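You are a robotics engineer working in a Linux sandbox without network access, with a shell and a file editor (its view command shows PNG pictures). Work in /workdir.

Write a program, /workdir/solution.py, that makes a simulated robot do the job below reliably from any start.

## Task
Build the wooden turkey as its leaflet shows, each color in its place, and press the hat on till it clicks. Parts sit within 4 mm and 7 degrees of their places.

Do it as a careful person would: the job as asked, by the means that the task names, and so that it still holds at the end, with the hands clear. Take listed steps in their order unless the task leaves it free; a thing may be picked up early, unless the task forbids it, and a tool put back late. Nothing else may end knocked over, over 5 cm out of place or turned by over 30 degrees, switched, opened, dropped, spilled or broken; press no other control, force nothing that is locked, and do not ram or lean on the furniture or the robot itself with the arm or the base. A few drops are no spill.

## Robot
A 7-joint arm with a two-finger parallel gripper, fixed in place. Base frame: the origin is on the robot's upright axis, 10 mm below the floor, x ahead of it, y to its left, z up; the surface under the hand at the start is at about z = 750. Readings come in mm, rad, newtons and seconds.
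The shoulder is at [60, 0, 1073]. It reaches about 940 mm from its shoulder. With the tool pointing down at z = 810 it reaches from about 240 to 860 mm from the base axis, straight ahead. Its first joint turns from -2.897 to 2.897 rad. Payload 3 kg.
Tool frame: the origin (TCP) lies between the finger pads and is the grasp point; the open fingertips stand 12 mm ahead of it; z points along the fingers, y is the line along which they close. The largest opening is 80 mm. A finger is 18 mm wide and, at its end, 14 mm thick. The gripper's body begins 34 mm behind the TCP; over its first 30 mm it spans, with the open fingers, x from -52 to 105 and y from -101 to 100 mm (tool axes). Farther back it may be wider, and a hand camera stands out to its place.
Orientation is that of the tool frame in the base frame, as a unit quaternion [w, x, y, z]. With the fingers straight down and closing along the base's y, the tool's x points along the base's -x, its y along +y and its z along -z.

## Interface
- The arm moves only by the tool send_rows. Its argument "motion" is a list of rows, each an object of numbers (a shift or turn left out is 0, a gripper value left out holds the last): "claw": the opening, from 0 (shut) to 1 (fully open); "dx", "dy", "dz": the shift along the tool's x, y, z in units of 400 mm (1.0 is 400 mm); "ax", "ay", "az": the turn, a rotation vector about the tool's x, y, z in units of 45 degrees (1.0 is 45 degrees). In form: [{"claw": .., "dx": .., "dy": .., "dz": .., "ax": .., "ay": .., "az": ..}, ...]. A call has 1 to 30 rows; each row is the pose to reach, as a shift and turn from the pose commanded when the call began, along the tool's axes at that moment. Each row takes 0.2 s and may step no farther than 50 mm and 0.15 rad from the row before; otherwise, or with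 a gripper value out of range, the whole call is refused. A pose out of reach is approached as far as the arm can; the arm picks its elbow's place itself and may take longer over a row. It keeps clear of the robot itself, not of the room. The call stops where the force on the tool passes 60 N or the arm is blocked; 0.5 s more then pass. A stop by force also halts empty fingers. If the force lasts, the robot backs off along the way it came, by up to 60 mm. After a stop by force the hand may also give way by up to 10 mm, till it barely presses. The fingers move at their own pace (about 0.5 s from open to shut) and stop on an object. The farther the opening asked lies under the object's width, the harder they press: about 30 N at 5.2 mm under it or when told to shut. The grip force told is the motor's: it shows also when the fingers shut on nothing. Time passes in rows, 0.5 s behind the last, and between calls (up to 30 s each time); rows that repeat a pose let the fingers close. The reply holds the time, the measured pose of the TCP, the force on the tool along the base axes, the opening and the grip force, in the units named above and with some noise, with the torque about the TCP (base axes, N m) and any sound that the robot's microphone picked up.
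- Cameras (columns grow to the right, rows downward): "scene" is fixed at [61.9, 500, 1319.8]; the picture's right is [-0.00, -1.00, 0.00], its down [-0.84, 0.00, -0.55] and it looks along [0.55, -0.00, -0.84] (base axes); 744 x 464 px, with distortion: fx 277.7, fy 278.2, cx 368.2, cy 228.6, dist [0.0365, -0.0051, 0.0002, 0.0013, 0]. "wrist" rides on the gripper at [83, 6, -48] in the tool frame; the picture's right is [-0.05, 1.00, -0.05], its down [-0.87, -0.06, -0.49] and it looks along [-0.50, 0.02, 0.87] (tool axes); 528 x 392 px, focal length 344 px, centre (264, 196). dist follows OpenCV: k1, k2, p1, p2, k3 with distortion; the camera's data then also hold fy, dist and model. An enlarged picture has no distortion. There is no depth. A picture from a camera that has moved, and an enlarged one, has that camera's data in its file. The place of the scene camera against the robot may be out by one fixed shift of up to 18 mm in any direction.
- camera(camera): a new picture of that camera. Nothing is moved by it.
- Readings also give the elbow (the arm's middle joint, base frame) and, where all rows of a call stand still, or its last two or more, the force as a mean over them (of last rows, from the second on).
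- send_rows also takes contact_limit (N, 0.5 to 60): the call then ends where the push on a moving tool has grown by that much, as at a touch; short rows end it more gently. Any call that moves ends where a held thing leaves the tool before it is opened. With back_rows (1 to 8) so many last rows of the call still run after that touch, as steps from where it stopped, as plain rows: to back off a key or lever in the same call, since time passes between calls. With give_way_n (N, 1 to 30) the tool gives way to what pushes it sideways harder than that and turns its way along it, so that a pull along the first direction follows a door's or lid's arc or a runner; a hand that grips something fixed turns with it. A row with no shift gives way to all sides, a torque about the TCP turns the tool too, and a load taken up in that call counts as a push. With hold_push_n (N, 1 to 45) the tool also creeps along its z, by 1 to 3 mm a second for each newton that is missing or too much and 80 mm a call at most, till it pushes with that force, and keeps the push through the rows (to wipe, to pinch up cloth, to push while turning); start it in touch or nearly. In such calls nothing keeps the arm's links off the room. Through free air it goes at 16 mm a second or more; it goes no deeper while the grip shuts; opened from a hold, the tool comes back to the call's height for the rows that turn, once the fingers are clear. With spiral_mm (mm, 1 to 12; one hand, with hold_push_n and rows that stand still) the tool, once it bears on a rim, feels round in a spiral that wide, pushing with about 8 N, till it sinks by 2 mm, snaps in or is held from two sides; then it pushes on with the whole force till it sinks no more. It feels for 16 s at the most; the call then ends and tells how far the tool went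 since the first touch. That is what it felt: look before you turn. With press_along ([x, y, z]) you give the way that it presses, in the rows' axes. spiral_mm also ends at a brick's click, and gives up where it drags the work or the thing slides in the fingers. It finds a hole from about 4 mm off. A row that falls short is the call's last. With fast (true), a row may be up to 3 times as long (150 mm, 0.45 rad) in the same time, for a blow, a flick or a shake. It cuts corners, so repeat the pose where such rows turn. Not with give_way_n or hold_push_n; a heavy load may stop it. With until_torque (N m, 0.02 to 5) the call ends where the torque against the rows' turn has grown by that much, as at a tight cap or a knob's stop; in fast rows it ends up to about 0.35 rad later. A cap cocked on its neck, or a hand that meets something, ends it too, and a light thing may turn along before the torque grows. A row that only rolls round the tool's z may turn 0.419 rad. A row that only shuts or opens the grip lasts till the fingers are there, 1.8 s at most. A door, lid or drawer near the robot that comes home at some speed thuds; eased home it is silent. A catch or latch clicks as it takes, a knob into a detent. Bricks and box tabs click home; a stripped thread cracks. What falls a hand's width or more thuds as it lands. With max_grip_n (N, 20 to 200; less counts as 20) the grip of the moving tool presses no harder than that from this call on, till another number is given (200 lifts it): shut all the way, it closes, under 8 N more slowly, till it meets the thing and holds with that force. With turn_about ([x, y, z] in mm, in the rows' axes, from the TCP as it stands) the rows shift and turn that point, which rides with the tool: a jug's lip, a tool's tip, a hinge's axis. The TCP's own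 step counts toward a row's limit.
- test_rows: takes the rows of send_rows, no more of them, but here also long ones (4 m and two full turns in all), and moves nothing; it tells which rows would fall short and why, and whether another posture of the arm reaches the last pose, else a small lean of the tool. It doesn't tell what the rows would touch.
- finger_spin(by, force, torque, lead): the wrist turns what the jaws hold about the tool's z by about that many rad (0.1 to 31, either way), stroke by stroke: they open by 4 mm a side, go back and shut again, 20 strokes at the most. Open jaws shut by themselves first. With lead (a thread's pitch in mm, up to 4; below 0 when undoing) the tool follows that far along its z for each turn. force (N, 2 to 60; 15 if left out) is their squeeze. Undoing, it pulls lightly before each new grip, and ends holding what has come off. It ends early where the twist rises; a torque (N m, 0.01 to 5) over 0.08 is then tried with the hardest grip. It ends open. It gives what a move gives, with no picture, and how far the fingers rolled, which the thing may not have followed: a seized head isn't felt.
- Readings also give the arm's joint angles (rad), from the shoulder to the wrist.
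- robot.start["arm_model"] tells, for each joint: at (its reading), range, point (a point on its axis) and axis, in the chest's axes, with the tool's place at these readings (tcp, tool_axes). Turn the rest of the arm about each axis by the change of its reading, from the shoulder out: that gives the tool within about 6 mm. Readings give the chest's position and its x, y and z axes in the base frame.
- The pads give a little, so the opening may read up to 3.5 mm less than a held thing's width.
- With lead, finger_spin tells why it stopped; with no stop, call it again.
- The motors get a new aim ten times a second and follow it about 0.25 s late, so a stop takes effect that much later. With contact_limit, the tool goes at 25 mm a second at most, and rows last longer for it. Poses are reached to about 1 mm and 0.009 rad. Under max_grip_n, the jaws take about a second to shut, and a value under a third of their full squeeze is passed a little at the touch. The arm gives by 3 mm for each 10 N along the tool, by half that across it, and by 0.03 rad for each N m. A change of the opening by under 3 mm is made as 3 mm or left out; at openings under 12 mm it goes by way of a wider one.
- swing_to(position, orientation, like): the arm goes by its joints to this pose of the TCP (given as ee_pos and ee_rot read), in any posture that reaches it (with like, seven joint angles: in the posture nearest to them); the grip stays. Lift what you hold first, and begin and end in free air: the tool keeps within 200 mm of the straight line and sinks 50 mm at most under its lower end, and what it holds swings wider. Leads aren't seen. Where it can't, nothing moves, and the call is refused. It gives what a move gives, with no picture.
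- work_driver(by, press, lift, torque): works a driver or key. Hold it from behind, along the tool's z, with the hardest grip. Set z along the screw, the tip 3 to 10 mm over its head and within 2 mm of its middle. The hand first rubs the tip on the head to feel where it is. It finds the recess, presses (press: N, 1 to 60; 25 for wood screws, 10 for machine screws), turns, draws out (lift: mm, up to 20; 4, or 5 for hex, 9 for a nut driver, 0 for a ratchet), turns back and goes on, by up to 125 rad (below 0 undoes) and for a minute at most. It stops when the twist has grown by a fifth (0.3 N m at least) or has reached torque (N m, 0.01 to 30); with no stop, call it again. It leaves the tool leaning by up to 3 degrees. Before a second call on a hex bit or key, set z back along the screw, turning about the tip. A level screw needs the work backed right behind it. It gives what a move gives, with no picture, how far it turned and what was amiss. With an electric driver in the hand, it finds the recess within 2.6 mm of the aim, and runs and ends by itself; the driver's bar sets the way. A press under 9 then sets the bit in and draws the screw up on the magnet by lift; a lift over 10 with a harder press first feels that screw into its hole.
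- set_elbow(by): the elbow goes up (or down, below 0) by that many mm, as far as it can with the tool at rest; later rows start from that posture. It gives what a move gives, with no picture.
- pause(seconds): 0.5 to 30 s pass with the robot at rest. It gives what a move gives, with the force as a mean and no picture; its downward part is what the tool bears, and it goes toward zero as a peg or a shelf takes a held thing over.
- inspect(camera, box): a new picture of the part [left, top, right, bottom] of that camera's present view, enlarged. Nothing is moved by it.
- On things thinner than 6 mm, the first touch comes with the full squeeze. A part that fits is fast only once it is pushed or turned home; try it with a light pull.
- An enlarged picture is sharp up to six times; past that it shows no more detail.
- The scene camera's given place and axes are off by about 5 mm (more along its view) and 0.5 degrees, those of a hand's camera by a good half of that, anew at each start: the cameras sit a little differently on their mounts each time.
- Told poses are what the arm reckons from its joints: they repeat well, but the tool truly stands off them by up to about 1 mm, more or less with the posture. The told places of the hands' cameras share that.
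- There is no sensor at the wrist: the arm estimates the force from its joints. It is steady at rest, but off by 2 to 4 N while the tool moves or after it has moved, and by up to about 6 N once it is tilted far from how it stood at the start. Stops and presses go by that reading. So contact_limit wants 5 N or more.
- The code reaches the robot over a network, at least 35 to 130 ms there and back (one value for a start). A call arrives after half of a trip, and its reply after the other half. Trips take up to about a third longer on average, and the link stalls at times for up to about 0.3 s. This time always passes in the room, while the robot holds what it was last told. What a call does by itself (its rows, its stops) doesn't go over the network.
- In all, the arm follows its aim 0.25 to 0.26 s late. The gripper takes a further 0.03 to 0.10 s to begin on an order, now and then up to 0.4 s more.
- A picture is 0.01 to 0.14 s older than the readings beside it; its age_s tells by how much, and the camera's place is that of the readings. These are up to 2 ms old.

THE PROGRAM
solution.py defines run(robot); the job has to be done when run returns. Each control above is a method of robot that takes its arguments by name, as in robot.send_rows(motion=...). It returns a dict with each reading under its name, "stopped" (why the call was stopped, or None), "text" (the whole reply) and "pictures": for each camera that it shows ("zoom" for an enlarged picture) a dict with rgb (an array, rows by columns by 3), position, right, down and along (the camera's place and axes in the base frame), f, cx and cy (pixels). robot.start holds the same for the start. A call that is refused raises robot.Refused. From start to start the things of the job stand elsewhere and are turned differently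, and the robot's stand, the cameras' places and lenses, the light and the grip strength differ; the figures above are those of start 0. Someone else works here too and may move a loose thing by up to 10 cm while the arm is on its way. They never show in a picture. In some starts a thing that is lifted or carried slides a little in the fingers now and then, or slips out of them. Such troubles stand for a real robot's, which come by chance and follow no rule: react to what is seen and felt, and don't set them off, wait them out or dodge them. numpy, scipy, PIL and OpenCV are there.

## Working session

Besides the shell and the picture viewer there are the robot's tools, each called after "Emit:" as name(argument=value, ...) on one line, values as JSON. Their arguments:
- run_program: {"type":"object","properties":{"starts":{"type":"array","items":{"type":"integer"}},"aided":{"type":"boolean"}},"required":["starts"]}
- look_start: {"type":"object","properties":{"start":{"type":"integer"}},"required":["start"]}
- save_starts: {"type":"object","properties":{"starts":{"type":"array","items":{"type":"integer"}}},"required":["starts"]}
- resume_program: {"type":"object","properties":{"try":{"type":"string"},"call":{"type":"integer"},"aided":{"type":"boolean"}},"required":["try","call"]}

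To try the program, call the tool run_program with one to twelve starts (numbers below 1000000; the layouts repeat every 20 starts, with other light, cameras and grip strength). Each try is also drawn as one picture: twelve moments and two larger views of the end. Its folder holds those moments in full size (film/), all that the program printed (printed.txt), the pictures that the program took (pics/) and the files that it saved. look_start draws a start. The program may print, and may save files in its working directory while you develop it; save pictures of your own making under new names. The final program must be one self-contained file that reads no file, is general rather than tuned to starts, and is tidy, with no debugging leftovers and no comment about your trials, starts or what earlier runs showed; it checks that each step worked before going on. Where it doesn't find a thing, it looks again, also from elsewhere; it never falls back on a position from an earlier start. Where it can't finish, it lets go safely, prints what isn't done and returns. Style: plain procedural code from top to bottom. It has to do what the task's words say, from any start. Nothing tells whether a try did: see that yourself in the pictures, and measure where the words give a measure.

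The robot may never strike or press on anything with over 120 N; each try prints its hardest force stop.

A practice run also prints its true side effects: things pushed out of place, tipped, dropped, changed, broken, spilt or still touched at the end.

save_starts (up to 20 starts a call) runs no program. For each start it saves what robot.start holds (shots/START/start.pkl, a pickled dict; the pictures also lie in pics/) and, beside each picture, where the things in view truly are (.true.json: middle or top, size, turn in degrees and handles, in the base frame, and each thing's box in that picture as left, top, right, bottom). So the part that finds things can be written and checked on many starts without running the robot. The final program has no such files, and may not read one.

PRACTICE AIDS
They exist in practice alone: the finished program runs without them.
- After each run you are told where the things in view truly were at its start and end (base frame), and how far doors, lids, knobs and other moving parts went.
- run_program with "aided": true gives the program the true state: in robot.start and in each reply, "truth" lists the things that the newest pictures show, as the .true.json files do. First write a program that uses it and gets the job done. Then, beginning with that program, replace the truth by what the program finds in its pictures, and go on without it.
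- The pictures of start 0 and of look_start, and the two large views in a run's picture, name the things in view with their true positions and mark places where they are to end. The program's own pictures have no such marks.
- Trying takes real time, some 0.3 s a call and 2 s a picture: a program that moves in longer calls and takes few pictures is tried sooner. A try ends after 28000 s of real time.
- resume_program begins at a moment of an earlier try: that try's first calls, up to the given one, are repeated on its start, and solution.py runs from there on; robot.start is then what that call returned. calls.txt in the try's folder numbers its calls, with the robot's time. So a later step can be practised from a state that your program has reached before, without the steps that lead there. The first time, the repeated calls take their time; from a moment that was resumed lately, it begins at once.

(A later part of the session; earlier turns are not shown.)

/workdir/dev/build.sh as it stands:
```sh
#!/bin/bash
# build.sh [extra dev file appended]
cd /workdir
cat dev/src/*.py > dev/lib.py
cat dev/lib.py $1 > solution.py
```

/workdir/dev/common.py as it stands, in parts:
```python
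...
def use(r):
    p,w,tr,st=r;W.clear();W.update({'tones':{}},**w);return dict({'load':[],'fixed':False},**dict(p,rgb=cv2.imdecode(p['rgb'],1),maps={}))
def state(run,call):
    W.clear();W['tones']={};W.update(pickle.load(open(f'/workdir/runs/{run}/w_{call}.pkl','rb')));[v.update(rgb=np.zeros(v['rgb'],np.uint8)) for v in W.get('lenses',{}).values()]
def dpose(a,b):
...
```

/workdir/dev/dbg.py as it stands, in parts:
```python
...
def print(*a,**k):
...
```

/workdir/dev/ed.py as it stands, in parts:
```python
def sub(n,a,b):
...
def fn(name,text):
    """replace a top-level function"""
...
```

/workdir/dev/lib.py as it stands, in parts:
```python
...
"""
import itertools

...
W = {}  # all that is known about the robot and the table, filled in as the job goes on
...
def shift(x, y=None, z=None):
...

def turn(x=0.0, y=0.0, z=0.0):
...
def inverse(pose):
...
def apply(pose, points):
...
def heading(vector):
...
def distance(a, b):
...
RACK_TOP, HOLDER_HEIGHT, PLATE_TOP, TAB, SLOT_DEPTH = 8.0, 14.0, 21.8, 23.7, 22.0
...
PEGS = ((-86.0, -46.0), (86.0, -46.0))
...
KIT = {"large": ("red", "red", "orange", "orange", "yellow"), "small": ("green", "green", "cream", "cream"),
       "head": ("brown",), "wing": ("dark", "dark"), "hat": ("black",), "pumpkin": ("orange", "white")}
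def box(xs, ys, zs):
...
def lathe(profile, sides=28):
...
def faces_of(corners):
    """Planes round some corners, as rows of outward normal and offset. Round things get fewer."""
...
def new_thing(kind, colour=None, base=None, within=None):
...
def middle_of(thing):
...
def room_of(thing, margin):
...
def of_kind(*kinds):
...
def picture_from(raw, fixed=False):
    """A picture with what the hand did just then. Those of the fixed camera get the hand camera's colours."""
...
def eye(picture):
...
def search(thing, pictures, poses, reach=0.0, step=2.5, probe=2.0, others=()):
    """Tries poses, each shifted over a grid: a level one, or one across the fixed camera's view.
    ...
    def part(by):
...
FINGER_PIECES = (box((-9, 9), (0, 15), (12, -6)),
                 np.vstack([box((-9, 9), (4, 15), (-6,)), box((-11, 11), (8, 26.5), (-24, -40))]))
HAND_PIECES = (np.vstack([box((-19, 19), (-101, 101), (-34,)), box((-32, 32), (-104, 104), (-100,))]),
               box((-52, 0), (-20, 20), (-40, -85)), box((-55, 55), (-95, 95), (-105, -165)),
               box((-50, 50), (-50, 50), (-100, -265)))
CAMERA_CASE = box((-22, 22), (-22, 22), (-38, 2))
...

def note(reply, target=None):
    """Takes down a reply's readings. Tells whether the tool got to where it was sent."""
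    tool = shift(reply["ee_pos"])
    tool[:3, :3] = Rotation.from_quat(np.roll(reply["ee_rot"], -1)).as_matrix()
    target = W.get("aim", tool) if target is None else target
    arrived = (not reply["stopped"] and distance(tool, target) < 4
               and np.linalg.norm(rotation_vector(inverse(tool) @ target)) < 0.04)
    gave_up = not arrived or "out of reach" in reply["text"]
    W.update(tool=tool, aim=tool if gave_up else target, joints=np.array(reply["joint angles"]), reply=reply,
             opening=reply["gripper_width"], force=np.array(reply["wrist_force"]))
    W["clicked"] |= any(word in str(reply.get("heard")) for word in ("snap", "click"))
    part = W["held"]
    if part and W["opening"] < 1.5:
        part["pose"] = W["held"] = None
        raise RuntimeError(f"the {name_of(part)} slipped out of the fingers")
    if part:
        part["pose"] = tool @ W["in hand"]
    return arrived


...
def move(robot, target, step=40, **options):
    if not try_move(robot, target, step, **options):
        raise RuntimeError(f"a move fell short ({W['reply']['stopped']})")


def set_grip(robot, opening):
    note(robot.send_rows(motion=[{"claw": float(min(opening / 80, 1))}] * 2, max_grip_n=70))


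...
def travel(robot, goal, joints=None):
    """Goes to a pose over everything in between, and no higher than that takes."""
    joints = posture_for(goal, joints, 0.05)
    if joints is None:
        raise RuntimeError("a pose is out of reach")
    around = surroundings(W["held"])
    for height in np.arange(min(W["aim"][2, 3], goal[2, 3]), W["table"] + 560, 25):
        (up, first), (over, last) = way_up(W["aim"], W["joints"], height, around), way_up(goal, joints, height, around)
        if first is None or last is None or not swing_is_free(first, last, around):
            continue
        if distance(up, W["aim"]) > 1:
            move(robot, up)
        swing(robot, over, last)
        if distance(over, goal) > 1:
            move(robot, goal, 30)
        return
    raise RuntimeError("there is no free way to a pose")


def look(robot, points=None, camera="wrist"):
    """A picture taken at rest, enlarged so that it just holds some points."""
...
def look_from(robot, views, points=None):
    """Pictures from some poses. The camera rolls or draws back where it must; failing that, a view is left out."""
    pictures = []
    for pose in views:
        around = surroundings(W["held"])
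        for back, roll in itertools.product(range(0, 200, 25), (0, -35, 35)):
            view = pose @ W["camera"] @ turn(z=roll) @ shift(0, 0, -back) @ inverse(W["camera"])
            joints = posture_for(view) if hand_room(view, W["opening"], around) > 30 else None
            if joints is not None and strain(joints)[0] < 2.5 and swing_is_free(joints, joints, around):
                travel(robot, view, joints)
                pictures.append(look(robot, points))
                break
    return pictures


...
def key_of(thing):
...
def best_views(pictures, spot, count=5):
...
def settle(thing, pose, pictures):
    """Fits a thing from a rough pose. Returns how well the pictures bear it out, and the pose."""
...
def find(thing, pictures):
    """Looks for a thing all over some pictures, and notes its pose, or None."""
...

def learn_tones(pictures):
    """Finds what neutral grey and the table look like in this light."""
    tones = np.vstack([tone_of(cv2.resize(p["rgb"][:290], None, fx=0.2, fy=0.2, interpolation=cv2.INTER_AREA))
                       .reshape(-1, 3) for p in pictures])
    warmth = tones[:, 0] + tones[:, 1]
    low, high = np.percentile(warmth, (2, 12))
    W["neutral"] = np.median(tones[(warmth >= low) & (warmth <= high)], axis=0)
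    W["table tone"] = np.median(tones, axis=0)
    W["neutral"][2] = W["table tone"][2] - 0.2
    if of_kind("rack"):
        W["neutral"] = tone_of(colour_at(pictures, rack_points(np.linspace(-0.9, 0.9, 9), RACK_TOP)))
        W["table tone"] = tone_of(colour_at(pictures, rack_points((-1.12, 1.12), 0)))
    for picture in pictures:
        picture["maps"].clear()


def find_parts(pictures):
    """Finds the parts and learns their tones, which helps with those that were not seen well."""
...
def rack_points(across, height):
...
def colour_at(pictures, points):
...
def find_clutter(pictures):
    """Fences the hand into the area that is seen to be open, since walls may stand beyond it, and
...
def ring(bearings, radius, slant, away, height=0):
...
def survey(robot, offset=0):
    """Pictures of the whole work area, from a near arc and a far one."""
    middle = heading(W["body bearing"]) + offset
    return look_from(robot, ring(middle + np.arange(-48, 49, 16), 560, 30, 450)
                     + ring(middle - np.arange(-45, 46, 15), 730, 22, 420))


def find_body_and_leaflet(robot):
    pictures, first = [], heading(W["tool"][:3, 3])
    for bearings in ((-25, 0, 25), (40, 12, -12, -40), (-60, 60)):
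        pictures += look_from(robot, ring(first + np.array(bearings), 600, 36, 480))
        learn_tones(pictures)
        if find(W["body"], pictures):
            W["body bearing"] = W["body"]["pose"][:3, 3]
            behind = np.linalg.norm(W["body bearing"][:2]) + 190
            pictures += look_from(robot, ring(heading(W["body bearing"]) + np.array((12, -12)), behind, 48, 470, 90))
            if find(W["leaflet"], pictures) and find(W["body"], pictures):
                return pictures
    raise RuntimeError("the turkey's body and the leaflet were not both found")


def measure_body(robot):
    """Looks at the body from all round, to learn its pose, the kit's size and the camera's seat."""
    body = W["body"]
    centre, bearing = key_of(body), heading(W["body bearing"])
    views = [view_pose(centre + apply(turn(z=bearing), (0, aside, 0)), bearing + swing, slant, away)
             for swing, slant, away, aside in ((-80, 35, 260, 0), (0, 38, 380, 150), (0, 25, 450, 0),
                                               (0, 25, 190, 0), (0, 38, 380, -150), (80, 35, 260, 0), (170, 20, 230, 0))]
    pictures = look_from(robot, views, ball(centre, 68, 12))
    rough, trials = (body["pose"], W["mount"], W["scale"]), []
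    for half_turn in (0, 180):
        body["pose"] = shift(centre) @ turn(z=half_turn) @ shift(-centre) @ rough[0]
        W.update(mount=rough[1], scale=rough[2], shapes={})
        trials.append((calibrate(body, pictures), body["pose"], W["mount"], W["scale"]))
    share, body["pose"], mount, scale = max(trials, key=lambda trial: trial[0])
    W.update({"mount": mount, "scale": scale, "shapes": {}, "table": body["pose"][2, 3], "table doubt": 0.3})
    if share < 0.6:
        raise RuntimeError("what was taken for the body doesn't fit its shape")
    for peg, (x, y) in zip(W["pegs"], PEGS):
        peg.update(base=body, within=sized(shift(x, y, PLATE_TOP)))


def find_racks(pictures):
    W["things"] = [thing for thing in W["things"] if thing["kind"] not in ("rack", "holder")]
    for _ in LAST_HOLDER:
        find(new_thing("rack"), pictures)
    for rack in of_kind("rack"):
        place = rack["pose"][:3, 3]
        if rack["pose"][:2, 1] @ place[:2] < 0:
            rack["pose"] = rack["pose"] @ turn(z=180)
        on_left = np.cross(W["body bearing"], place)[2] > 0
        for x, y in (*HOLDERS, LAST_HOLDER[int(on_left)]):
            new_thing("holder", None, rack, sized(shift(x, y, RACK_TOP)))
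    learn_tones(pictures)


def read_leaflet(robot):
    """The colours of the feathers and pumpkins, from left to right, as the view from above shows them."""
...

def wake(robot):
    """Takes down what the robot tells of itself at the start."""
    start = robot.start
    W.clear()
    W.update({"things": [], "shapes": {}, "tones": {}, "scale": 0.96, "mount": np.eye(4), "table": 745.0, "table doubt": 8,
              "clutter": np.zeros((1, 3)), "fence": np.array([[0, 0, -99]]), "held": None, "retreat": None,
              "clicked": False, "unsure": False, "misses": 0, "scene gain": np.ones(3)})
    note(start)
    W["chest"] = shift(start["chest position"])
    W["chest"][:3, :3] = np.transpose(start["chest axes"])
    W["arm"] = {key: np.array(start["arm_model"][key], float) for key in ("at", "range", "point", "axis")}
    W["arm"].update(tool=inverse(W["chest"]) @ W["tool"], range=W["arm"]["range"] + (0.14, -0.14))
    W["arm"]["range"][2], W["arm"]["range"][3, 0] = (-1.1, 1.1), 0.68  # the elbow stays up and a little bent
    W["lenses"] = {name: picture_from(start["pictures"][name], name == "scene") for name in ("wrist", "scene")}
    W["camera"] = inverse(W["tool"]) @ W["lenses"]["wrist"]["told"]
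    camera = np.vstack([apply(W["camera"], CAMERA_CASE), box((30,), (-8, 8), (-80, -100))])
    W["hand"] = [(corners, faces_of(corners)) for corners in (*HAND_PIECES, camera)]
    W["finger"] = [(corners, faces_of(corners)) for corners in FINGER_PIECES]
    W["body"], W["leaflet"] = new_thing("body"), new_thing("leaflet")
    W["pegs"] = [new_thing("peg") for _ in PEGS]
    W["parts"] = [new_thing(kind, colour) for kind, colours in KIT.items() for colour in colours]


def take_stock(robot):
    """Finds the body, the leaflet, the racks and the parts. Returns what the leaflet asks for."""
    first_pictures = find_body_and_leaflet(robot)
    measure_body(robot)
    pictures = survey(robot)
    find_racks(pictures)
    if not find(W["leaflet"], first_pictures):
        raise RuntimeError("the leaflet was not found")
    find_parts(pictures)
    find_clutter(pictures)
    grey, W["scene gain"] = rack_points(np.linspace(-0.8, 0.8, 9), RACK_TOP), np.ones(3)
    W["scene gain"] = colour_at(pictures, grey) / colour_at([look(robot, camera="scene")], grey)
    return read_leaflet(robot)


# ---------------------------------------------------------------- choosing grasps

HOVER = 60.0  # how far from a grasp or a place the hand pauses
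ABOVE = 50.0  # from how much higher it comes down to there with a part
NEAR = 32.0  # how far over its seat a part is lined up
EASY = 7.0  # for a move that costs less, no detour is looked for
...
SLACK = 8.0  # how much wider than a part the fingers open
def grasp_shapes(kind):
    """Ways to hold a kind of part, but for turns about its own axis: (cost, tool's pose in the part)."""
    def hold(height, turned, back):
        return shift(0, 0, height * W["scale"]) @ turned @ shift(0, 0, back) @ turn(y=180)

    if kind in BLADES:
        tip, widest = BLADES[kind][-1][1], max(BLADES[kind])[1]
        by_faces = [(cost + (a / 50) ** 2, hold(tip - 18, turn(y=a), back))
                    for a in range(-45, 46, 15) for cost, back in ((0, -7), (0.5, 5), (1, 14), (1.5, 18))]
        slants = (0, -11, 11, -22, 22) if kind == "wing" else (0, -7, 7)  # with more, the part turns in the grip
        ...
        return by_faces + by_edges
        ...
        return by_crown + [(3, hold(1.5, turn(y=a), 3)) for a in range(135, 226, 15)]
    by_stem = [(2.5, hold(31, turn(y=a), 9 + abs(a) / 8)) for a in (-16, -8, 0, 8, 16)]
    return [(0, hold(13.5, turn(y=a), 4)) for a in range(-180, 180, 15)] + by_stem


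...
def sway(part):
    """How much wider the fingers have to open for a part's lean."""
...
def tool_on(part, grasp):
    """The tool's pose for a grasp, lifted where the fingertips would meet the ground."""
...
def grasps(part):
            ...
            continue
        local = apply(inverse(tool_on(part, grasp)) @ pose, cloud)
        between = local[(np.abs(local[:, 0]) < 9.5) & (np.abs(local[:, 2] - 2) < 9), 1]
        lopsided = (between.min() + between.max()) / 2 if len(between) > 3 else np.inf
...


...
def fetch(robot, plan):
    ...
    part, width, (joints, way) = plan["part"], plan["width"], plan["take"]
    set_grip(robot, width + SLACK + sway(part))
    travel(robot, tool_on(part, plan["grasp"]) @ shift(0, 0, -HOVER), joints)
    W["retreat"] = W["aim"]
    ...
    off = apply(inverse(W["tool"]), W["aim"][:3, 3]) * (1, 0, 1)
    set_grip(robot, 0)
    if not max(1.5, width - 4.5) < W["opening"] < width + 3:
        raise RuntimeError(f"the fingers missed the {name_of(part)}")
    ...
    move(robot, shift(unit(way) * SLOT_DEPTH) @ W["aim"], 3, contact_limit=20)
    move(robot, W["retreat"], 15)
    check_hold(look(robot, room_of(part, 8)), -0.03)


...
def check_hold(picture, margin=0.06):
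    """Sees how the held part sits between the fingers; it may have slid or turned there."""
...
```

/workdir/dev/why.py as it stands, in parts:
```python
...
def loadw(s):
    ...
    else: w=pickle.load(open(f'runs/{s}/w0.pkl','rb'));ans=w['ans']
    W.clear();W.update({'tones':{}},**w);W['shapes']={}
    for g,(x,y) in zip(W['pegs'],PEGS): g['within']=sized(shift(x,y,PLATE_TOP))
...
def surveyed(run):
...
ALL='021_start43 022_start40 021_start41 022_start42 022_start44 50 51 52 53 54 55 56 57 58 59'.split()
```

Emit:
resume_program(try="027_start88", call=755, aided=true)

```text
start 88: the program ran to its end; ended at 1140 s after 12 calls; force stops 0; side effects: turkey orange is still touched; picture: runs/031_start88/film.png
truly, at the start (base frame, mm): turkey body middle [405.0, 420.0, 791.0], turned 122.0 degrees; large orange feather middle [176.0, 544.0, 812.0], turned -41.0 degrees; large red feather middle [277.0, 595.0, 812.0], turned -41.0 degrees; large yellow feather middle [146.0, 709.0, 812.0], turned -41.0 degrees; large orange feather middle [211.0, 652.0, 812.0], turned -41.0 degrees; large red feather middle [109.0, 602.0, 812.0], turned -41.0 degrees; small green feather middle [543.0, 198.0, 793.0], turned 155.0 degrees; small green feather middle [13.0, 538.0, 793.0], turned -40.0 degrees; small cream feather middle [652.0, 275.0, 793.0], turned 146.0 degrees; small cream feather middle [580.0, 323.0, 793.0], turned 146.0 degrees; turkey wing middle [742.0, 211.0, 783.0], turned -20.0 degrees; turkey wing middle [597.0, 75.0, 783.0], turned 141.0 degrees; turkey head middle [602.0, 134.0, 762.0], turned 7.0 degrees; orange pumpkin middle [108.0, 442.0, 766.0], turned -41.0 degrees; white pumpkin middle [482.0, 148.0, 766.0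], turned -29.0 degrees; turkey hat middle [563.0, 20.0, 761.0], turned -75.0 degrees
truly, at the end (base frame, mm): turkey body middle [405.0, 420.0, 791.0], turned 122.0 degrees; large orange feather middle [405.0, 323.0, 846.0], turned 122.0 degrees; large red feather middle [317.0, 465.0, 846.0], turned -58.0 degrees; large yellow feather middle [361.0, 393.0, 884.0], turned -58.0 degrees; large orange feather middle [335.0, 433.0, 873.0], turned -58.0 degrees; large red feather middle [386.0, 354.0, 873.0], turned 122.0 degrees; small green feather middle [395.0, 390.0, 862.0], turned -58.0 degrees; small green feather middle [413.0, 361.0, 846.0], turned -58.0 degrees; small cream feather middle [355.0, 454.0, 846.0], turned -58.0 degrees; small cream feather middle [373.0, 425.0, 862.0], turned 122.0 degrees; turkey wing middle [376.0, 484.0, 816.0], turned -58.0 degrees; turkey wing middle [448.0, 366.0, 816.0], turned 122.0 degrees; turkey head middle [772.0, 283.0, 754.0], turned -179.0 degrees; orange pumpkin middle [490.0, 372.0, 890.0], turned -101.0 degrees; turkey hat middle [414.0, 424.0, 855.0], turned 48.0 degrees; small feather rack middle [589.0, 179.0, 752.0], turned -34.0 degrees
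s 1121.1 5.3 [110. 444. 850.] [ -1.6  -2.  -23.9] 2
[ 1.32 -0.07  0.1   2.3   0.11  1.18 -2.85] [ 0.62  0.26  0.04  1.89  0.15  1.22 -2.57]
up 1122.9 5.3 [ 109.  444. 1000.] [ -1.   -1.7 -24.5] 2
5 1125.0 5.3 [ 492.  371. 1000.] [ -1.3   0.6 -23.7] 2
p 1130.8 5.3 [492. 372. 914.] [ -2.1  -0.3 -24. ] 2
p 1135.3 5.3 [492. 372. 914.] [ -2.1  -0.3 -24. ] 2
p 1139.9 5.3 [492. 372. 914.] [ -2.1  -0.3 -24. ] 2
```

```bash
cd /workdir; cat > dev/slides.py <<'E'
import re,glob,sys,numpy as np
n=0
for f in sorted(sum([glob.glob(f'runs/{a}*/log.txt') for a in sys.argv[1:]],[])):
    L=open(f).read().split('\n');o=[]
    for l in L:
        if 'FETCH' in l: k=0;name=' '.join(l.split()[4:6]);w=l.split(' w ')[1].split()[0];n+=1;seen=0
        m=re.search(r'hold \d+ \[.*?\] \[(.*?)\]',l)
        if m and 'name' in dir():
            v=np.array(m[1].split(),float);k+=1
            if 'UNSURE' in l and not seen: seen=1;o.append(f"{name} w{w} #{k} {v.round().astype(int).tolist()}".replace(', ',','))
    if o: print(f[5:-8],'; '.join(o))
print(n)
E
python dev/slides.py 02
```

```text
022_start40 dark wing w36.7 #1 [-1,-6,-2,-8,0,1]
022_start42 orange large w5.5 #1 [-8,0,-7,0,6,0]
022_start44 green small w32.9 #3 [0,0,0,0,0,0]
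024_start72 cream small w32.2 #2 [-2,1,-1,0,2,0]; dark wing w34.1 #2 [-3,0,-1,0,3,0]; dark wing w33.2 #2 [-2,-1,0,-2,2,0]
024_start79 green small w5.9 #4 [4,0,1,0,-2,0]; brown head w37.5 #1 [1,-1,0,0,0,2]; white pumpkin w5.9 #5 [-2,1,1,1,3,0]; orange pumpkin w5.9 #4 [-7,3,2,3,8,0]
025_start60 black hat w24.0 #26 [-1,1,0,6,10,0]
025_start62 brown head w21.0 #2 [0,0,0,0,0,14]
025_start65 orange large w43.8 #1 [0,0,0,1,0,-1]
025_start66 red large w5.6 #3 [-3,-1,2,0,1,-1]
026_start62 brown head w21.2 #3 [0,0,0,0,0,12]
027_start87 green small w32.4 #1 [-1,-5,1,-4,1,0]
027_start88 brown head w21.4 #2 [5,2,-2,2,-3,4]
027_start89 orange large w45.1 #1 [0,0,0,1,-1,-1]
027_start90 orange large w45.3 #1 [1,0,0,2,-1,0]; orange large w45.3 #1 [3,1,0,0,-2,0]; dark wing w35.4 #2 [3,0,-1,0,-4,-1]; black hat w23.9 #2 [0,0,-4,0,1,0]
027_start91 red large w5.9 #1 [-5,0,0,0,3,0]; green small w33.5 #2 [-4,-1,0,-1,3,0]
337
```

```bash
cd /workdir/dev; cat > /tmp/e.py <<'E'
from ed import *
sub(5,'''by_stem = [(2.5, hold(31, turn(y=a), 9 + abs(a) / 8))''','''by_stem = [(3.2, hold(31, turn(y=a), 8.3 + abs(a) / 18))''')
sub(3,'''def set_grip(robot, opening):
    note(robot.send_rows(motion=[{"claw": float(min(opening / 80, 1))}] * 2, max_grip_n=70))''','''def set_grip(robot, opening, force=70):
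    note(robot.send_rows(motion=[{"claw": float(min(opening / 80, 1))}] * 2, max_grip_n=force))''')
sub(6,'''    set_grip(robot, 0)
''','''    set_grip(robot, 0, 28 if part["kind"] == "pumpkin" else 70)
''')
E
PYTHONPATH=$PYTHONPATH:. python /tmp/e.py; cd ..; dev/build.sh dev/dbg.py
```

```text
(no output)
```

Emit:
run_program(starts=[93,94,95,96,97,98])

```text
start 93: the program ran to its end; ended at 1295 s after 803 calls; force stops 0; side effects: none; picture: runs/032_start93/film.png
truly, at the start (base frame, mm): turkey body middle [467.0, 269.0, 786.0], turned -114.0 degrees; large orange feather middle [357.0, 577.0, 806.0], turned -58.0 degrees; large orange feather middle [295.0, 490.0, 806.0], turned -58.0 degrees; large yellow feather middle [314.0, 646.0, 806.0], turned -58.0 degrees; large red feather middle [400.0, 507.0, 806.0], turned -58.0 degrees; large red feather middle [252.0, 560.0, 806.0], turned -58.0 degrees; small cream feather middle [147.0, 530.0, 788.0], turned -57.0 degrees; small green feather middle [573.0, -79.0, 788.0], turned 137.0 degrees; small green feather middle [715.0, 64.0, 788.0], turned -43.0 degrees; small cream feather middle [634.0, 128.0, 788.0], turned -48.0 degrees; turkey wing middle [543.0, 60.0, 778.0], turned -54.0 degrees; turkey wing middle [584.0, 155.0, 778.0], turned -35.0 degrees; turkey head middle [507.0, -8.0, 759.0], turned -12.0 degrees; white pumpkin middle [494.0, 65.0, 763.0], turned -92.0 degrees; orange pumpkin middle [206.0, 418.0, 763.0], turned -58.0 degrees; turkey hat middle [626.0, -84.0, 758.0], turned -85.0 degrees
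truly, at the end (base frame, mm): turkey body middle [467.0, 269.0, 786.0], turned -114.0 degrees; large orange feather middle [529.0, 290.0, 863.0], turned -114.0 degrees; large orange feather middle [543.0, 321.0, 837.0], turned -114.0 degrees; large yellow feather middle [513.0, 249.0, 873.0], turned -114.0 degrees; large red feather middle [479.0, 178.0, 837.0], turned 66.0 degrees; large red feather middle [493.0, 209.0, 863.0], turned -114.0 degrees; small cream feather middle [508.0, 306.0, 838.0], turned 66.0 degrees; small green feather middle [480.0, 242.0, 853.0], turned 66.0 degrees; small green feather middle [495.0, 277.0, 853.0], turned 66.0 degrees; small cream feather middle [467.0, 213.0, 838.0], turned -114.0 degrees; turkey wing middle [486.0, 331.0, 809.0], turned -114.0 degrees; turkey wing middle [433.0, 213.0, 809.0], turned -114.0 degrees; turkey head middle [456.0, 274.0, 859.0], turned -114.0 degrees; white pumpkin middle [460.0, 360.0, 776.0], turned 54.0 degrees; orange pumpkin middle [394.0, 214.0, 776.0], turned 59.0 degrees; turkey hat middle [460.0, 272.0, 909.0], turned 62.0 degrees
ooyrr cggc wo 0.934
The turkey is built.

start 94: the program ran to its end; ended at 1171 s after 756 calls; force stops 0; side effects: none; picture: runs/032_start94/film.png
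truly, at the start (base frame, mm): turkey body middle [413.0, 251.0, 798.0], turned 161.0 degrees; large orange feather middle [248.0, 446.0, 819.0], turned -36.0 degrees; large orange feather middle [277.0, 558.0, 819.0], turned -36.0 degrees; large yellow feather middle [207.0, 610.0, 819.0], turned -36.0 degrees; large red feather middle [346.0, 507.0, 819.0], turned -36.0 degrees; large red feather middle [179.0, 500.0, 819.0], turned -36.0 degrees; small green feather middle [610.0, 63.0, 799.0], turned 142.0 degrees; small cream feather middle [640.0, 195.0, 799.0], turned 142.0 degrees; small cream feather middle [73.0, 415.0, 799.0], turned 152.0 degrees; small green feather middle [708.0, 142.0, 799.0], turned 142.0 degrees; turkey wing middle [751.0, 74.0, 789.0], turned 160.0 degrees; turkey wing middle [638.0, -76.0, 789.0], turned 142.0 degrees; turkey head middle [630.0, -15.0, 769.0], turned 114.0 degrees; orange pumpkin middle [206.0, 347.0, 773.0], turned 45.0 degrees; white pumpkin middle [503.0, -11.0, 773.0], turned 11.0 degrees; turkey hat middle [545.0, 103.0, 768.0], turned -145.0 degrees
truly, at the end (base frame, mm): turkey body middle [413.0, 251.0, 798.0], turned 161.0 degrees; large orange feather middle [442.0, 188.0, 880.0], turned 161.0 degrees; large orange feather middle [476.0, 176.0, 852.0], turned -19.0 degrees; large yellow feather middle [397.0, 200.0, 891.0], turned 161.0 degrees; large red feather middle [319.0, 230.0, 852.0], turned -19.0 degrees; large red feather middle [353.0, 218.0, 880.0], turned -19.0 degrees; small green feather middle [354.0, 245.0, 853.0], turned -19.0 degrees; small cream feather middle [425.0, 221.0, 869.0], turned 161.0 degrees; small cream feather middle [386.0, 235.0, 869.0], turned 161.0 degrees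; small green feather middle [458.0, 211.0, 853.0], turned 161.0 degrees; turkey wing middle [351.0, 281.0, 823.0], turned -19.0 degrees; turkey wing middle [481.0, 237.0, 823.0], turned 161.0 degrees; turkey head middle [418.0, 265.0, 876.0], turned 162.0 degrees; orange pumpkin middle [509.0, 267.0, 787.0], turned 24.0 degrees; white pumpkin middle [347.0, 322.0, 787.0], turned 107.0 degrees; turkey hat middle [417.0, 262.0, 929.0], turned -105.0 degrees
ooyrr gccg ow 0.988
The turkey is built.

start 95: the program ran to its end; ended at 1420 s after 976 calls; force stops 0; side effects: turkey white is still touched; picture: runs/032_start95/film.png
truly, at the start (base frame, mm): turkey body middle [479.0, 166.0, 789.0], turned 51.0 degrees; large orange feather middle [336.0, 375.0, 809.0], turned -54.0 degrees; large orange feather middle [392.0, 468.0, 809.0], turned -54.0 degrees; large yellow feather middle [343.0, 535.0, 809.0], turned -54.0 degrees; large red feather middle [286.0, 443.0, 809.0], turned -54.0 degrees; large red feather middle [441.0, 400.0, 809.0], turned -54.0 degrees; small cream feather middle [628.0, -241.0, 790.0], turned -59.0 degrees; small green feather middle [791.0, -100.0, 790.0], turned -55.0 degrees; small green feather middle [630.0, -80.0, 790.0], turned 140.0 degrees; small cream feather middle [742.0, -33.0, 790.0], turned 126.0 degrees; turkey wing middle [165.0, 396.0, 781.0], turned 123.0 degrees; turkey wing middle [692.0, 34.0, 781.0], turned -54.0 degrees; turkey head middle [693.0, -47.0, 761.0], turned 162.0 degrees; white pumpkin middle [754.0, -164.0, 765.0], turned -165.0 degrees; orange pumpkin middle [252.0, 284.0, 765.0], turned -42.0 degrees; turkey hat middle [690.0, -206.0, 760.0], turned -28.0 degrees
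truly, at the end (base frame, mm): turkey body middle [479.0, 166.0, 789.0], turned 51.0 degrees; large orange feather middle [392.0, 134.0, 841.0], turned -129.0 degrees; large orange feather middle [413.0, 161.0, 868.0], turned -129.0 degrees; large yellow feather middle [440.0, 198.0, 878.0], turned -129.0 degrees; large red feather middle [469.0, 232.0, 868.0], turned -129.0 degrees; large red feather middle [492.0, 259.0, 841.0], turned -129.0 degrees; small green feather middle [449.0, 165.0, 857.0], turned -129.0 degrees; small green feather middle [474.0, 196.0, 857.0], turned 51.0 degrees; turkey head middle [490.0, 158.0, 864.0], turned 52.0 degrees; white pumpkin middle [759.0, -164.0, 765.0], turned -170.0 degrees; orange pumpkin middle [251.0, 285.0, 765.0], turned -42.0 degrees; turkey hat middle [486.0, 160.0, 915.0], turned 149.0 degrees; small feather rack middle [653.0, -98.0, 752.0], turned -54.0 degrees; shirt basket middle [984.0, -192.0, 767.0], turned -146.0 degrees; orange t-shirt middle [993.0, -189.0, 776.0], its own corners (two of the hem, then the upper outer ends) [[946.0, -126.0, 746.0], [992.0, -182.0, 746.0], [939.0, -285.0, 745.0], [1027.0, -101.0, 745.0]], the middle of its top edge [1021.0, -272.0, 749.0], 20% lying open
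ooyrr cggc wo 0.954
Trouble: the fingers missed the white pumpkin
Trouble: the fingers missed the white pumpkin
Trouble: the fingers missed the white pumpkin
Trouble: the fingers missed the white pumpkin

start 96: the program ran to its end; ended at 1225 s after 818 calls; force stops 0; side effects: none; picture: runs/032_start96/film.png
truly, at the start (base frame, mm): turkey body middle [497.0, 240.0, 782.0], turned -12.0 degrees; large red feather middle [277.0, 494.0, 802.0], turned -55.0 degrees; large orange feather middle [385.0, 517.0, 802.0], turned -55.0 degrees; large yellow feather middle [337.0, 587.0, 802.0], turned -55.0 degrees; large red feather middle [433.0, 448.0, 802.0], turned -55.0 degrees; large orange feather middle [325.0, 424.0, 802.0], turned -55.0 degrees; small green feather middle [634.0, -130.0, 783.0], turned 129.0 degrees; small cream feather middle [693.0, 128.0, 783.0], turned -51.0 degrees; small green feather middle [801.0, -3.0, 783.0], turned 129.0 degrees; small cream feather middle [170.0, 457.0, 783.0], turned -55.0 degrees; turkey wing middle [755.0, 38.0, 773.0], turned 146.0 degrees; turkey wing middle [629.0, 53.0, 773.0], turned 125.0 degrees; turkey head middle [682.0, 66.0, 751.0], turned -40.0 degrees; orange pumpkin middle [222.0, 369.0, 757.0], turned 117.0 degrees; white pumpkin middle [586.0, 32.0, 757.0], turned 43.0 degrees; turkey hat middle [522.0, -21.0, 752.0], turned -147.0 degrees
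truly, at the end (base frame, mm): turkey body middle [498.0, 240.0, 782.0], turned -12.0 degrees; large red feather middle [553.0, 278.0, 862.0], turned 168.0 degrees; large orange feather middle [588.0, 271.0, 835.0], turned 168.0 degrees; large yellow feather middle [509.0, 290.0, 872.0], turned 168.0 degrees; large red feather middle [428.0, 305.0, 835.0], turned -12.0 degrees; large orange feather middle [463.0, 298.0, 862.0], turned -12.0 degrees; small green feather middle [522.0, 258.0, 851.0], turned -12.0 degrees; small cream feather middle [483.0, 267.0, 851.0], turned 168.0 degrees; small green feather middle [450.0, 274.0, 835.0], turned -12.0 degrees; small cream feather middle [554.0, 251.0, 836.0], turned 168.0 degrees; turkey wing middle [430.0, 245.0, 806.0], turned 168.0 degrees; turkey wing middle [562.0, 218.0, 806.0], turned 168.0 degrees; turkey head middle [494.0, 227.0, 858.0], turned -12.0 degrees; orange pumpkin middle [406.0, 213.0, 771.0], turned -60.0 degrees; white pumpkin middle [569.0, 178.0, 771.0], turned -27.0 degrees; turkey hat middle [495.0, 231.0, 910.0], turned -123.0 degrees
royro gcgc ow 0.966
The turkey is built.

start 97: the program ran to its end; ended at 1158 s after 754 calls; force stops 0; side effects: none; picture: runs/032_start97/film.png
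truly, at the start (base frame, mm): turkey body middle [408.0, 278.0, 785.0], turned 77.0 degrees; large orange feather middle [199.0, 451.0, 806.0], turned -40.0 degrees; large red feather middle [232.0, 558.0, 806.0], turned -40.0 degrees; large yellow feather middle [167.0, 613.0, 806.0], turned -40.0 degrees; large orange feather middle [297.0, 503.0, 806.0], turned -40.0 degrees; large red feather middle [133.0, 507.0, 806.0], turned -40.0 degrees; small cream feather middle [684.0, 139.0, 787.0], turned 121.0 degrees; small cream feather middle [613.0, -53.0, 787.0], turned -42.0 degrees; small green feather middle [635.0, 234.0, 787.0], turned 137.0 degrees; small green feather middle [39.0, 442.0, 787.0], turned 139.0 degrees; turkey wing middle [774.0, 79.0, 777.0], turned -49.0 degrees; turkey wing middle [594.0, 109.0, 777.0], turned 138.0 degrees; turkey head middle [716.0, 46.0, 755.0], turned -43.0 degrees; white pumpkin middle [510.0, 33.0, 761.0], turned -39.0 degrees; orange pumpkin middle [155.0, 335.0, 761.0], turned 110.0 degrees; turkey hat middle [561.0, 154.0, 756.0], turned -17.0 degrees
truly, at the end (base frame, mm): turkey body middle [408.0, 278.0, 785.0], turned 76.0 degrees; large orange feather middle [371.0, 335.0, 866.0], turned -104.0 degrees; large red feather middle [379.0, 370.0, 839.0], turned -104.0 degrees; large yellow feather middle [358.0, 290.0, 876.0], turned -104.0 degrees; large orange feather middle [343.0, 209.0, 839.0], turned 76.0 degrees; large red feather middle [349.0, 245.0, 866.0], turned -104.0 degrees; small cream feather middle [381.0, 264.0, 855.0], turned 76.0 degrees; small cream feather middle [373.0, 232.0, 840.0], turned 76.0 degrees; small green feather middle [390.0, 303.0, 855.0], turned -104.0 degrees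; small green feather middle [398.0, 336.0, 840.0], turned 76.0 degrees; turkey wing middle [433.0, 342.0, 810.0], turned 76.0 degrees; turkey wing middle [401.0, 210.0, 810.0], turned 76.0 degrees; turkey head middle [422.0, 275.0, 862.0], turned 76.0 degrees; white pumpkin middle [433.0, 185.0, 774.0], turned -64.0 degrees; orange pumpkin middle [473.0, 349.0, 774.0], turned 70.0 degrees; turkey hat middle [417.0, 276.0, 914.0], turned 113.0 degrees
oryor ccgg wo 0.973
The turkey is built.

start 98: the program ran to its end; ended at 125 s after 111 calls; force stops 0; side effects: none; picture: runs/032_start98/film.png
truly, at the start (base frame, mm): turkey body middle [494.0, 272.0, 780.0], turned -64.0 degrees; large red feather middle [287.0, 535.0, 799.0], turned -57.0 degrees; large orange feather middle [438.0, 487.0, 799.0], turned -57.0 degrees; large yellow feather middle [348.0, 624.0, 799.0], turned -57.0 degrees; large red feather middle [333.0, 466.0, 799.0], turned -57.0 degrees; large orange feather middle [393.0, 555.0, 799.0], turned -57.0 degrees; small cream feather middle [697.0, 63.0, 781.0], turned -58.0 degrees; small green feather middle [740.0, -7.0, 781.0], turned 122.0 degrees; small green feather middle [653.0, 133.0, 781.0], turned -58.0 degrees; small cream feather middle [568.0, -83.0, 781.0], turned -58.0 degrees; turkey wing middle [183.0, 501.0, 772.0], turned -57.0 degrees; turkey wing middle [590.0, 47.0, 772.0], turned -58.0 degrees; turkey head middle [641.0, -128.0, 750.0], turned -95.0 degrees; white pumpkin middle [643.0, 34.0, 756.0], turned 166.0 degrees; orange pumpkin middle [240.0, 405.0, 756.0], turned 178.0 degrees; turkey hat middle [492.0, -52.0, 751.0], turned 18.0 degrees
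truly, at the end (base frame, mm): turkey body middle [552.0, 283.0, 780.0], turned -65.0 degrees; large red feather middle [287.0, 535.0, 799.0], turned -57.0 degrees; large orange feather middle [438.0, 487.0, 799.0], turned -57.0 degrees; large yellow feather middle [348.0, 624.0, 799.0], turned -57.0 degrees; large red feather middle [333.0, 466.0, 799.0], turned -57.0 degrees; large orange feather middle [393.0, 555.0, 799.0], turned -57.0 degrees; small cream feather middle [697.0, 63.0, 781.0], turned -58.0 degrees; small green feather middle [740.0, -7.0, 781.0], turned 122.0 degrees; small green feather middle [653.0, 133.0, 781.0], turned -58.0 degrees; small cream feather middle [568.0, -83.0, 781.0], turned -58.0 degrees; turkey wing middle [183.0, 501.0, 772.0], turned -57.0 degrees; turkey wing middle [590.0, 47.0, 772.0], turned -58.0 degrees; turkey head middle [641.0, -128.0, 750.0], turned -95.0 degrees; white pumpkin middle [643.0, 34.0, 756.0], turned 166.0 degrees; orange pumpkin middle [240.0, 405.0, 756.0], turned 178.0 degrees; turkey hat middle [492.0, -52.0, 751.0], turned 18.0 degrees
Trouble: what was taken for the body doesn't fit its shape
Trouble: the turkey's body and the leaflet were not both found
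Trouble: a move fell short (None)
Trouble: a move fell short (None)
```

```bash
cd /workdir; grep -n -m1 -B6 -A1 TROUBLE runs/032_start95/log.txt | cut -c1-200; echo ---; grep -v REFUSED runs/032_start98/log.txt | cut -c1-220; python dev/show.py 032_start98 6 0.42 -0 -1 -2 -3 -4 5 6 7 8 9 10 11 -12 -13 -14 -15 -16 -17 -18 -19 -20 -21 -22 -23
```

```text
309-[1048|116]   follow dark wing [182, 183, 184, 185] [0.86, 0.85] [ 0.3  0.6 -0.7  0.  -2.8 -2. ] 
310-[1048|116] ADV call 697
311-[1061|117] EXAMINE white pumpkin 188 [0.84, 0.84, 0.84, 0.5, 0.62] [ 0.4  0.  -0.5 -0.5 -0.6 -1.6] at [ 754.2 -162.7  765.1] lean 0.4
312-[1061|120] FETCH call 706 white pumpkin cost 3.3 w 17.3 tilt 16 to peg
313-[1068|120]   follow white pumpkin [189] [0.81, 0.8] [-0.1  0.  -0.1 -0.2  0.5 -0.9] 
314-[1071|120]   follow white pumpkin [190] [0.84, 0.84] [-0.2  0.1 -0.2  0.1  0.6 -0.1] 
315:[1077|120] TROUBLE call 715 the fingers missed the white pumpkin ['run:1879', 'build:1833', 'advance:1765', 'fetch:1516']
316-[1109|120]    mv [ 0.9 -1.   0.1] F [-0.5 -0.8 -1.3] None 
---
[8|4] find body None 0.64 (array([503., 276., 766.]), 0)
[17|4] find leaflet None 0.9 (array([765., 389., 862.]), 0)
[17|6] find body None 0.68 (array([500., 273., 771.]), 0)
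[42|8] TROUBLE call 36 what was taken for the body doesn't fit its shape ['run:1878', 'take_stock:1136', 'measure_body:1067']
[56|11] find body None 0.3 False
[70|18] find body None 0.3 False
[85|25] find body None 0.3 False
[85|25] TROUBLE call 64 the turkey's body and the leaflet were not both found ['run:1878', 'take_stock:1135', 'find_body_and_leaflet:1048']
[105|29] find body None 0.3 False
[111|29]    mv [11.5  5.5 -1.2] F [ 0.3  0.6 -0.2] None {'out of reach, approached as far as the arm can': "row 1 (row 1: the arm would meet the robot's body; short by 12.0 mm and 0.035 rad)"}
[111|29] TROUBLE call 79 a move fell short (None) ['run:1878', 'take_stock:1135', 'find_body_and_leaflet:1040', 'look_from:804', 'travel:766', 'swing:735', 'swing:735', 'swing:736', 'swing:733', 'move:699']
[125|29]    mv [20.3  8.6 -1.3] F [-0.3  1.4  0.8] None {'out of reach, approached as far as the arm can': "row 1 (row 1: the arm would meet the robot's body; short by 22.0 mm and 0.052 rad)"}
[125|29] TROUBLE call 91 a move fell short (None) ['run:1878', 'take_stock:1135', 'find_body_and_leaflet:1040', 'look_from:804', 'travel:766', 'swing:735', 'swing:735', 'swing:736', 'swing:733', 'move:699']
[125|29] END
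```

View /workdir/view/s.png

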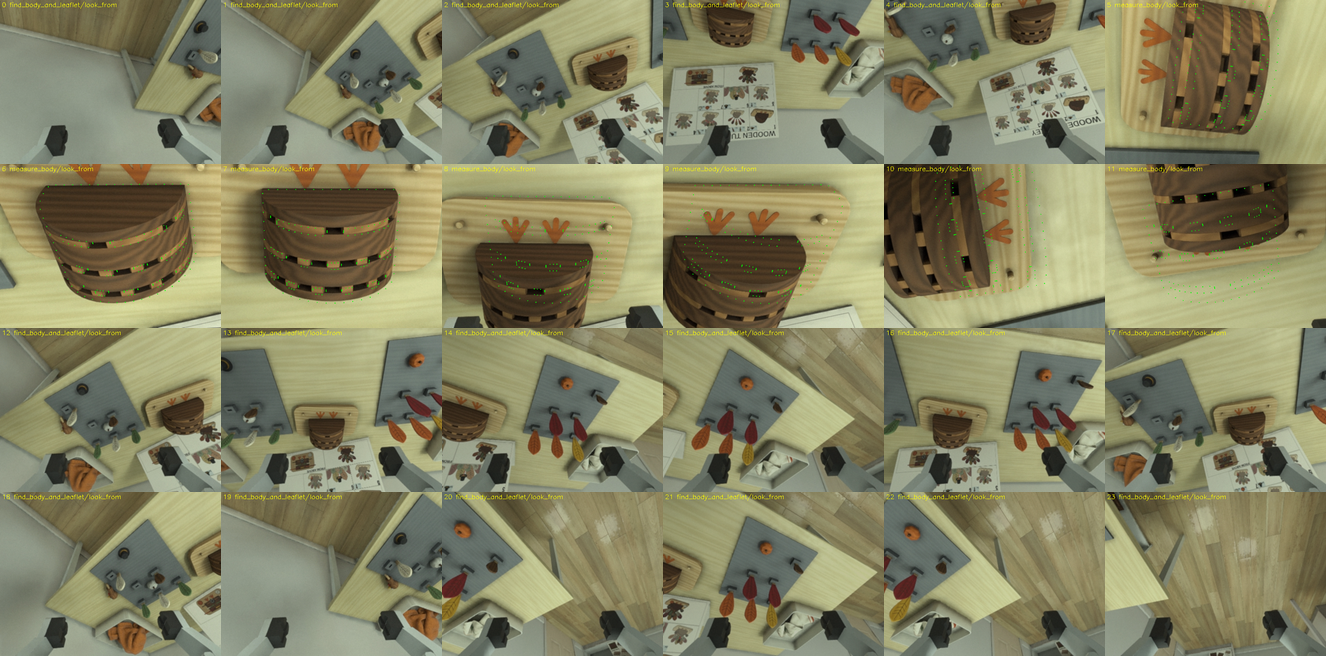

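```bash
cd /workdir/dev; cat > /tmp/e.py <<'E'
from ed import *
sub(5,'8.3 + abs(a) / 18','8.3 + a ** 2 / 170')
sub(5,'''        local = apply(inverse(tool_on(part, grasp)) @ pose, cloud)
''','''        tool = tool_on(part, grasp)
        local = apply(inverse(tool) @ pose, cloud)
        cost += 4 * sum(np.abs((tool - failed) * (30, 30, 30, 1)).max() < 12 for failed in W["failed"])
''')
sub(6,'''    set_grip(robot, width + SLACK + sway(part))
''','''    W["failed"].append(tool_on(part, plan["grasp"]))  # till it has worked
    set_grip(robot, width + SLACK + sway(part))
''')
sub(6,'''    move(robot, W["retreat"], 15)
    check_hold(look(robot, room_of(part, 8)), -0.03)''','''    move(robot, W["retreat"], 15)
    W["failed"].pop()
    check_hold(look(robot, room_of(part, 8)), -0.03)''')
fn('wake','''
def wake(robot):
    """Takes down what the robot tells of itself at the start."""
    start = robot.start
    W.clear()
    W.update({"held": None, "retreat": None, "clicked": False, "unsure": False, "misses": 0, "failed": [],
              "scene gain": np.ones(3)})
    note(start)
    W["bearing"] = np.clip(heading(W["tool"][:3, 3]), -50, 50)
    W["chest"] = shift(start["chest position"])
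    W["chest"][:3, :3] = np.transpose(start["chest axes"])
    W["arm"] = {key: np.array(start["arm_model"][key], float) for key in ("at", "range", "point", "axis")}
    W["arm"].update(tool=inverse(W["chest"]) @ W["tool"], range=W["arm"]["range"] + (0.14, -0.14))
    W["arm"]["range"][2], W["arm"]["range"][3, 0] = (-1.1, 1.1), 0.68  # the elbow stays up and a little bent
    W["lenses"] = {name: picture_from(start["pictures"][name], name == "scene") for name in ("wrist", "scene")}
    W["camera"] = inverse(W["tool"]) @ W["lenses"]["wrist"]["told"]
    camera = np.vstack([apply(W["camera"], CAMERA_CASE), box((30,), (-8, 8), (-80, -100))])
    W["hand"] = [(corners, faces_of(corners)) for corners in (*HAND_PIECES, camera)]
    W["finger"] = [(corners, faces_of(corners)) for corners in FINGER_PIECES]
''')
fn('take_stock','''
def take_stock(robot):
    """Finds the body, the leaflet, the racks and the parts. Returns what the leaflet asks for."""
    W.update({"things": [], "shapes": {}, "tones": {}, "scale": 0.96, "mount": np.eye(4), "table": 745.0,
              "table doubt": 8, "clutter": np.zeros((1, 3)), "fence": np.array([[0, 0, -99]])})
    W["body"], W["leaflet"] = new_thing("body"), new_thing("leaflet")
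    W["pegs"] = [new_thing("peg") for _ in PEGS]
    W["parts"] = [new_thing(kind, colour) for kind, colours in KIT.items() for colour in colours]
    first_pictures = find_body_and_leaflet(robot)
    measure_body(robot)
    pictures = survey(robot)
    find_racks(pictures)
    if not is_still_there(W["body"], pictures) or not find(W["leaflet"], first_pictures):
        raise RuntimeError("the body or the leaflet is not where it was")
    find_parts(pictures)
    find_clutter(pictures)
    grey, W["scene gain"] = rack_points(np.linspace(-0.8, 0.8, 9), RACK_TOP), np.ones(3)
    W["scene gain"] = colour_at(pictures, grey) / colour_at([look(robot, camera="scene")], grey)
    return read_leaflet(robot)
''')
sub(4,'''def learn_tones(''','''def is_still_there(thing, pictures):
    merit, pose = settle(thing, thing["pose"], best_views(pictures, middle_of(thing)))
    return merit > (0.45 if thing["kind"] in KIT else 0.3) and distance(pose, thing["pose"]) < 5


def learn_tones(''')
sub(4,'''middle = heading(W["body bearing"]) + offset''','''middle = W["bearing"] + offset''')
sub(4,'''pictures, first = [], heading(W["tool"][:3, 3])''','''pictures, first = [], W["bearing"]''')
sub(4,'''            W["body bearing"] = W["body"]["pose"][:3, 3]
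            behind = np.linalg.norm(W["body bearing"][:2]) + 190
            pictures += look_from(robot, ring(heading(W["body bearing"]) + np.array((12, -12)), behind, 48, 470, 90))''',
'''            place = W["body"]["pose"][:2, 3]
            W["bearing"] = heading(place)
            pictures += look_from(robot, ring(W["bearing"] + np.array((12, -12)), np.linalg.norm(place) + 190, 48, 470, 90))''')
sub(4,'''key_of(body), heading(W["body bearing"])''','''key_of(body), W["bearing"]''')
sub(4,'''        on_left = np.cross(W["body bearing"], place)[2] > 0
''','''        on_left = heading(place) > W["bearing"]
''')
sub(3,'''def note(reply''','''class OutOfReach(RuntimeError):
    """The arm can't get to a pose."""


def note(reply''')
sub(3,'''        raise RuntimeError(f"a move fell short ({W['reply']['stopped']})")''','''        stopped = W["reply"]["stopped"]
        raise RuntimeError(f"a move was {stopped}") if stopped else OutOfReach("a move fell short")''')
sub(3,'''raise RuntimeError("a pose is out of reach")''','''raise OutOfReach("a pose is out of reach")''')
sub(3,'''raise RuntimeError("there is no free way to a pose")''','''raise OutOfReach("there is no free way to a pose")''')
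sub(3,'''                travel(robot, view, joints)
                pictures.append(look(robot, points))
                break
    return pictures''','''                with contextlib.suppress(OutOfReach):
                    travel(robot, view, joints)
                    pictures.append(look(robot, points))
                break
    return pictures''')
sub(1,'import itertools','import contextlib\nimport itertools')
E
PYTHONPATH=$PYTHONPATH:. python /tmp/e.py; cd ..; grep -n "body bearing" dev/src/*; dev/build.sh dev/dbg.py
sed -i "s/W.clear();W.update({'tones':{}},\*\*w);W\['shapes'\]={}/W.clear();W.update({'tones':{},'failed':[]},**w);W['shapes']={};'bearing' in W or W.update(bearing=heading(W['body bearing']))/" dev/why.py
sed -i "s/{'tones':{}},/{'tones':{},'failed':[]},/; s/W\['tones'\]={};/W.update(tones={},failed=[]);/" dev/common.py
cat > dev/x1.py <<'E'
from why import *
RUNS=ALL+[os.path.basename(r) for r in sorted(glob.glob('runs/02[4-7]*')+glob.glob('runs/032*')) if os.path.exists(r+'/w0.pkl')]
for run in RUNS[int(sys.argv[1])::2]:
    P=surveyed(run);o=[]
    for t in of_kind('body','rack'):
        m,p=settle(t,t['pose'],best_views(P,middle_of(t)));o.append(f"{m:.2f}/{distance(p,t['pose']):.0f}"[1:])
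        f=[settle(t,shift(d)@t['pose'],best_views(P,middle_of(t)))+(shift(d)@t['pose'],) for d in lathe(((15,0),(30,0),(60,0)),6)]
        o.append(f"({max([m for m,p,q in f if distance(p,q)<5],default=0):.2f})")
    print(run[-2:],*o,end=' | ')
E
sed -i '1a import os' dev/x1.py; export OMP_NUM_THREADS=1 OPENBLAS_NUM_THREADS=1; python dev/x1.py 0 > /tmp/a.txt 2>&1 & python dev/x1.py 1 > /tmp/b.txt 2>&1; wait; cat /tmp/a.txt /tmp/b.txt
```

```text
43 .69/0 (0.14) .75/1 (0.32) .49/0 (0.03) | 41 .79/0 (0.15) .71/1 (0.23) .52/0 (0.17) | 44 .81/0 (0.17) .60/1 (0.47) .66/1 (0.38) | 51 .77/0 (0.20) .68/1 (0.45) .62/1 (0.41) | 53 .78/1 (0.16) .74/1 (0.46) .73/1 (0.24) | 55 .79/0 (0.21) .77/1 (0.23) .65/1 (0.28) | 57 .77/1 (0.17) .77/1 (0.56) .57/1 (0.35) | 59 .78/0 (0.20) .77/1 (0.28) .47/1 (0.44) | 72 .80/0 (0.17) .73/1 (0.40) .69/1 (0.49) | 60 .76/0 (0.21) .62/0 (0.22) .63/0 (0.22) | 64 .76/0 (0.18) .59/1 (0.43) .54/0 (0.32) | 66 .74/0 (0.19) .75/1 (0.53) .71/1 (0.44) | 60 .77/0 (0.21) .65/0 (0.22) .66/0 (0.21) | 64 .76/0 (0.18) .61/1 (0.43) .52/0 (0.28) | 81 .80/0 (0.16) .73/0 (0.23) .56/3 (0.20) | 88 .76/0 (0.21) .63/0 (0.04) .68/0 (0.43) | 90 .71/0 (0.17) .65/0 (0.47) .61/0 (0.36) | 93 .79/0 (0.18) .61/1 (0.35) .59/1 (0.17) | 95 .76/0 (0.18) .78/1 (0.27) .64/1 (0.28) | 97 .76/1 (0.15) .78/1 (0.58) .52/1 (0.29) | 40 .79/0 (0.21) .69/1 (0.22) .68/1 (0.45) | 42 .77/0 (0.17) .75/1 (0.43) .72/1 (0.50) | 50 .70/2 (0.19) .78/1 (0.53) .66/1 (0.38) | 52 .76/1 (0.17) .74/1 (0.42) .72/0 (0.47) | 54 .80/0 (0.18) .78/1 (0.59) .75/1 (0.46) | 56 .80/0 (0.15) .76/1 (0.29) .75/1 (0.25) | 58 .78/0 (0.20) .70/1 (0.23) .64/1 (0.25) | 63 .80/1 (0.20) .75/1 (0.32) .75/0 (0.25) | 79 .76/0 (0.20) .70/1 (0.21) .68/1 (0.27) | 62 .79/0 (0.18) .67/1 (0.39) .70/0 (0.48) | 65 .80/0 (0.20) .70/1 (0.23)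 .65/1 (0.14) | 70 .72/0 (0.18) .72/1 (0.48) .69/1 (0.39) | 62 .79/0 (0.18) .72/1 (0.43) .75/1 (0.51) | 70 .72/0 (0.18) .72/2 (0.45) .70/1 (0.41) | 87 .77/0 (0.13) .60/2 (0.18) .63/2 (0.29) | 89 .77/1 (0.16) .76/1 (0.54) .57/0 (0.39) | 91 .75/0 (0.17) .68/1 (0.45) .61/1 (0.38) | 94 .79/0 (0.16) .72/0 (0.43) .83/1 (0.59) | 96 .78/1 (0.17) .68/0 (0.26) .77/1 (0.29) | 
```

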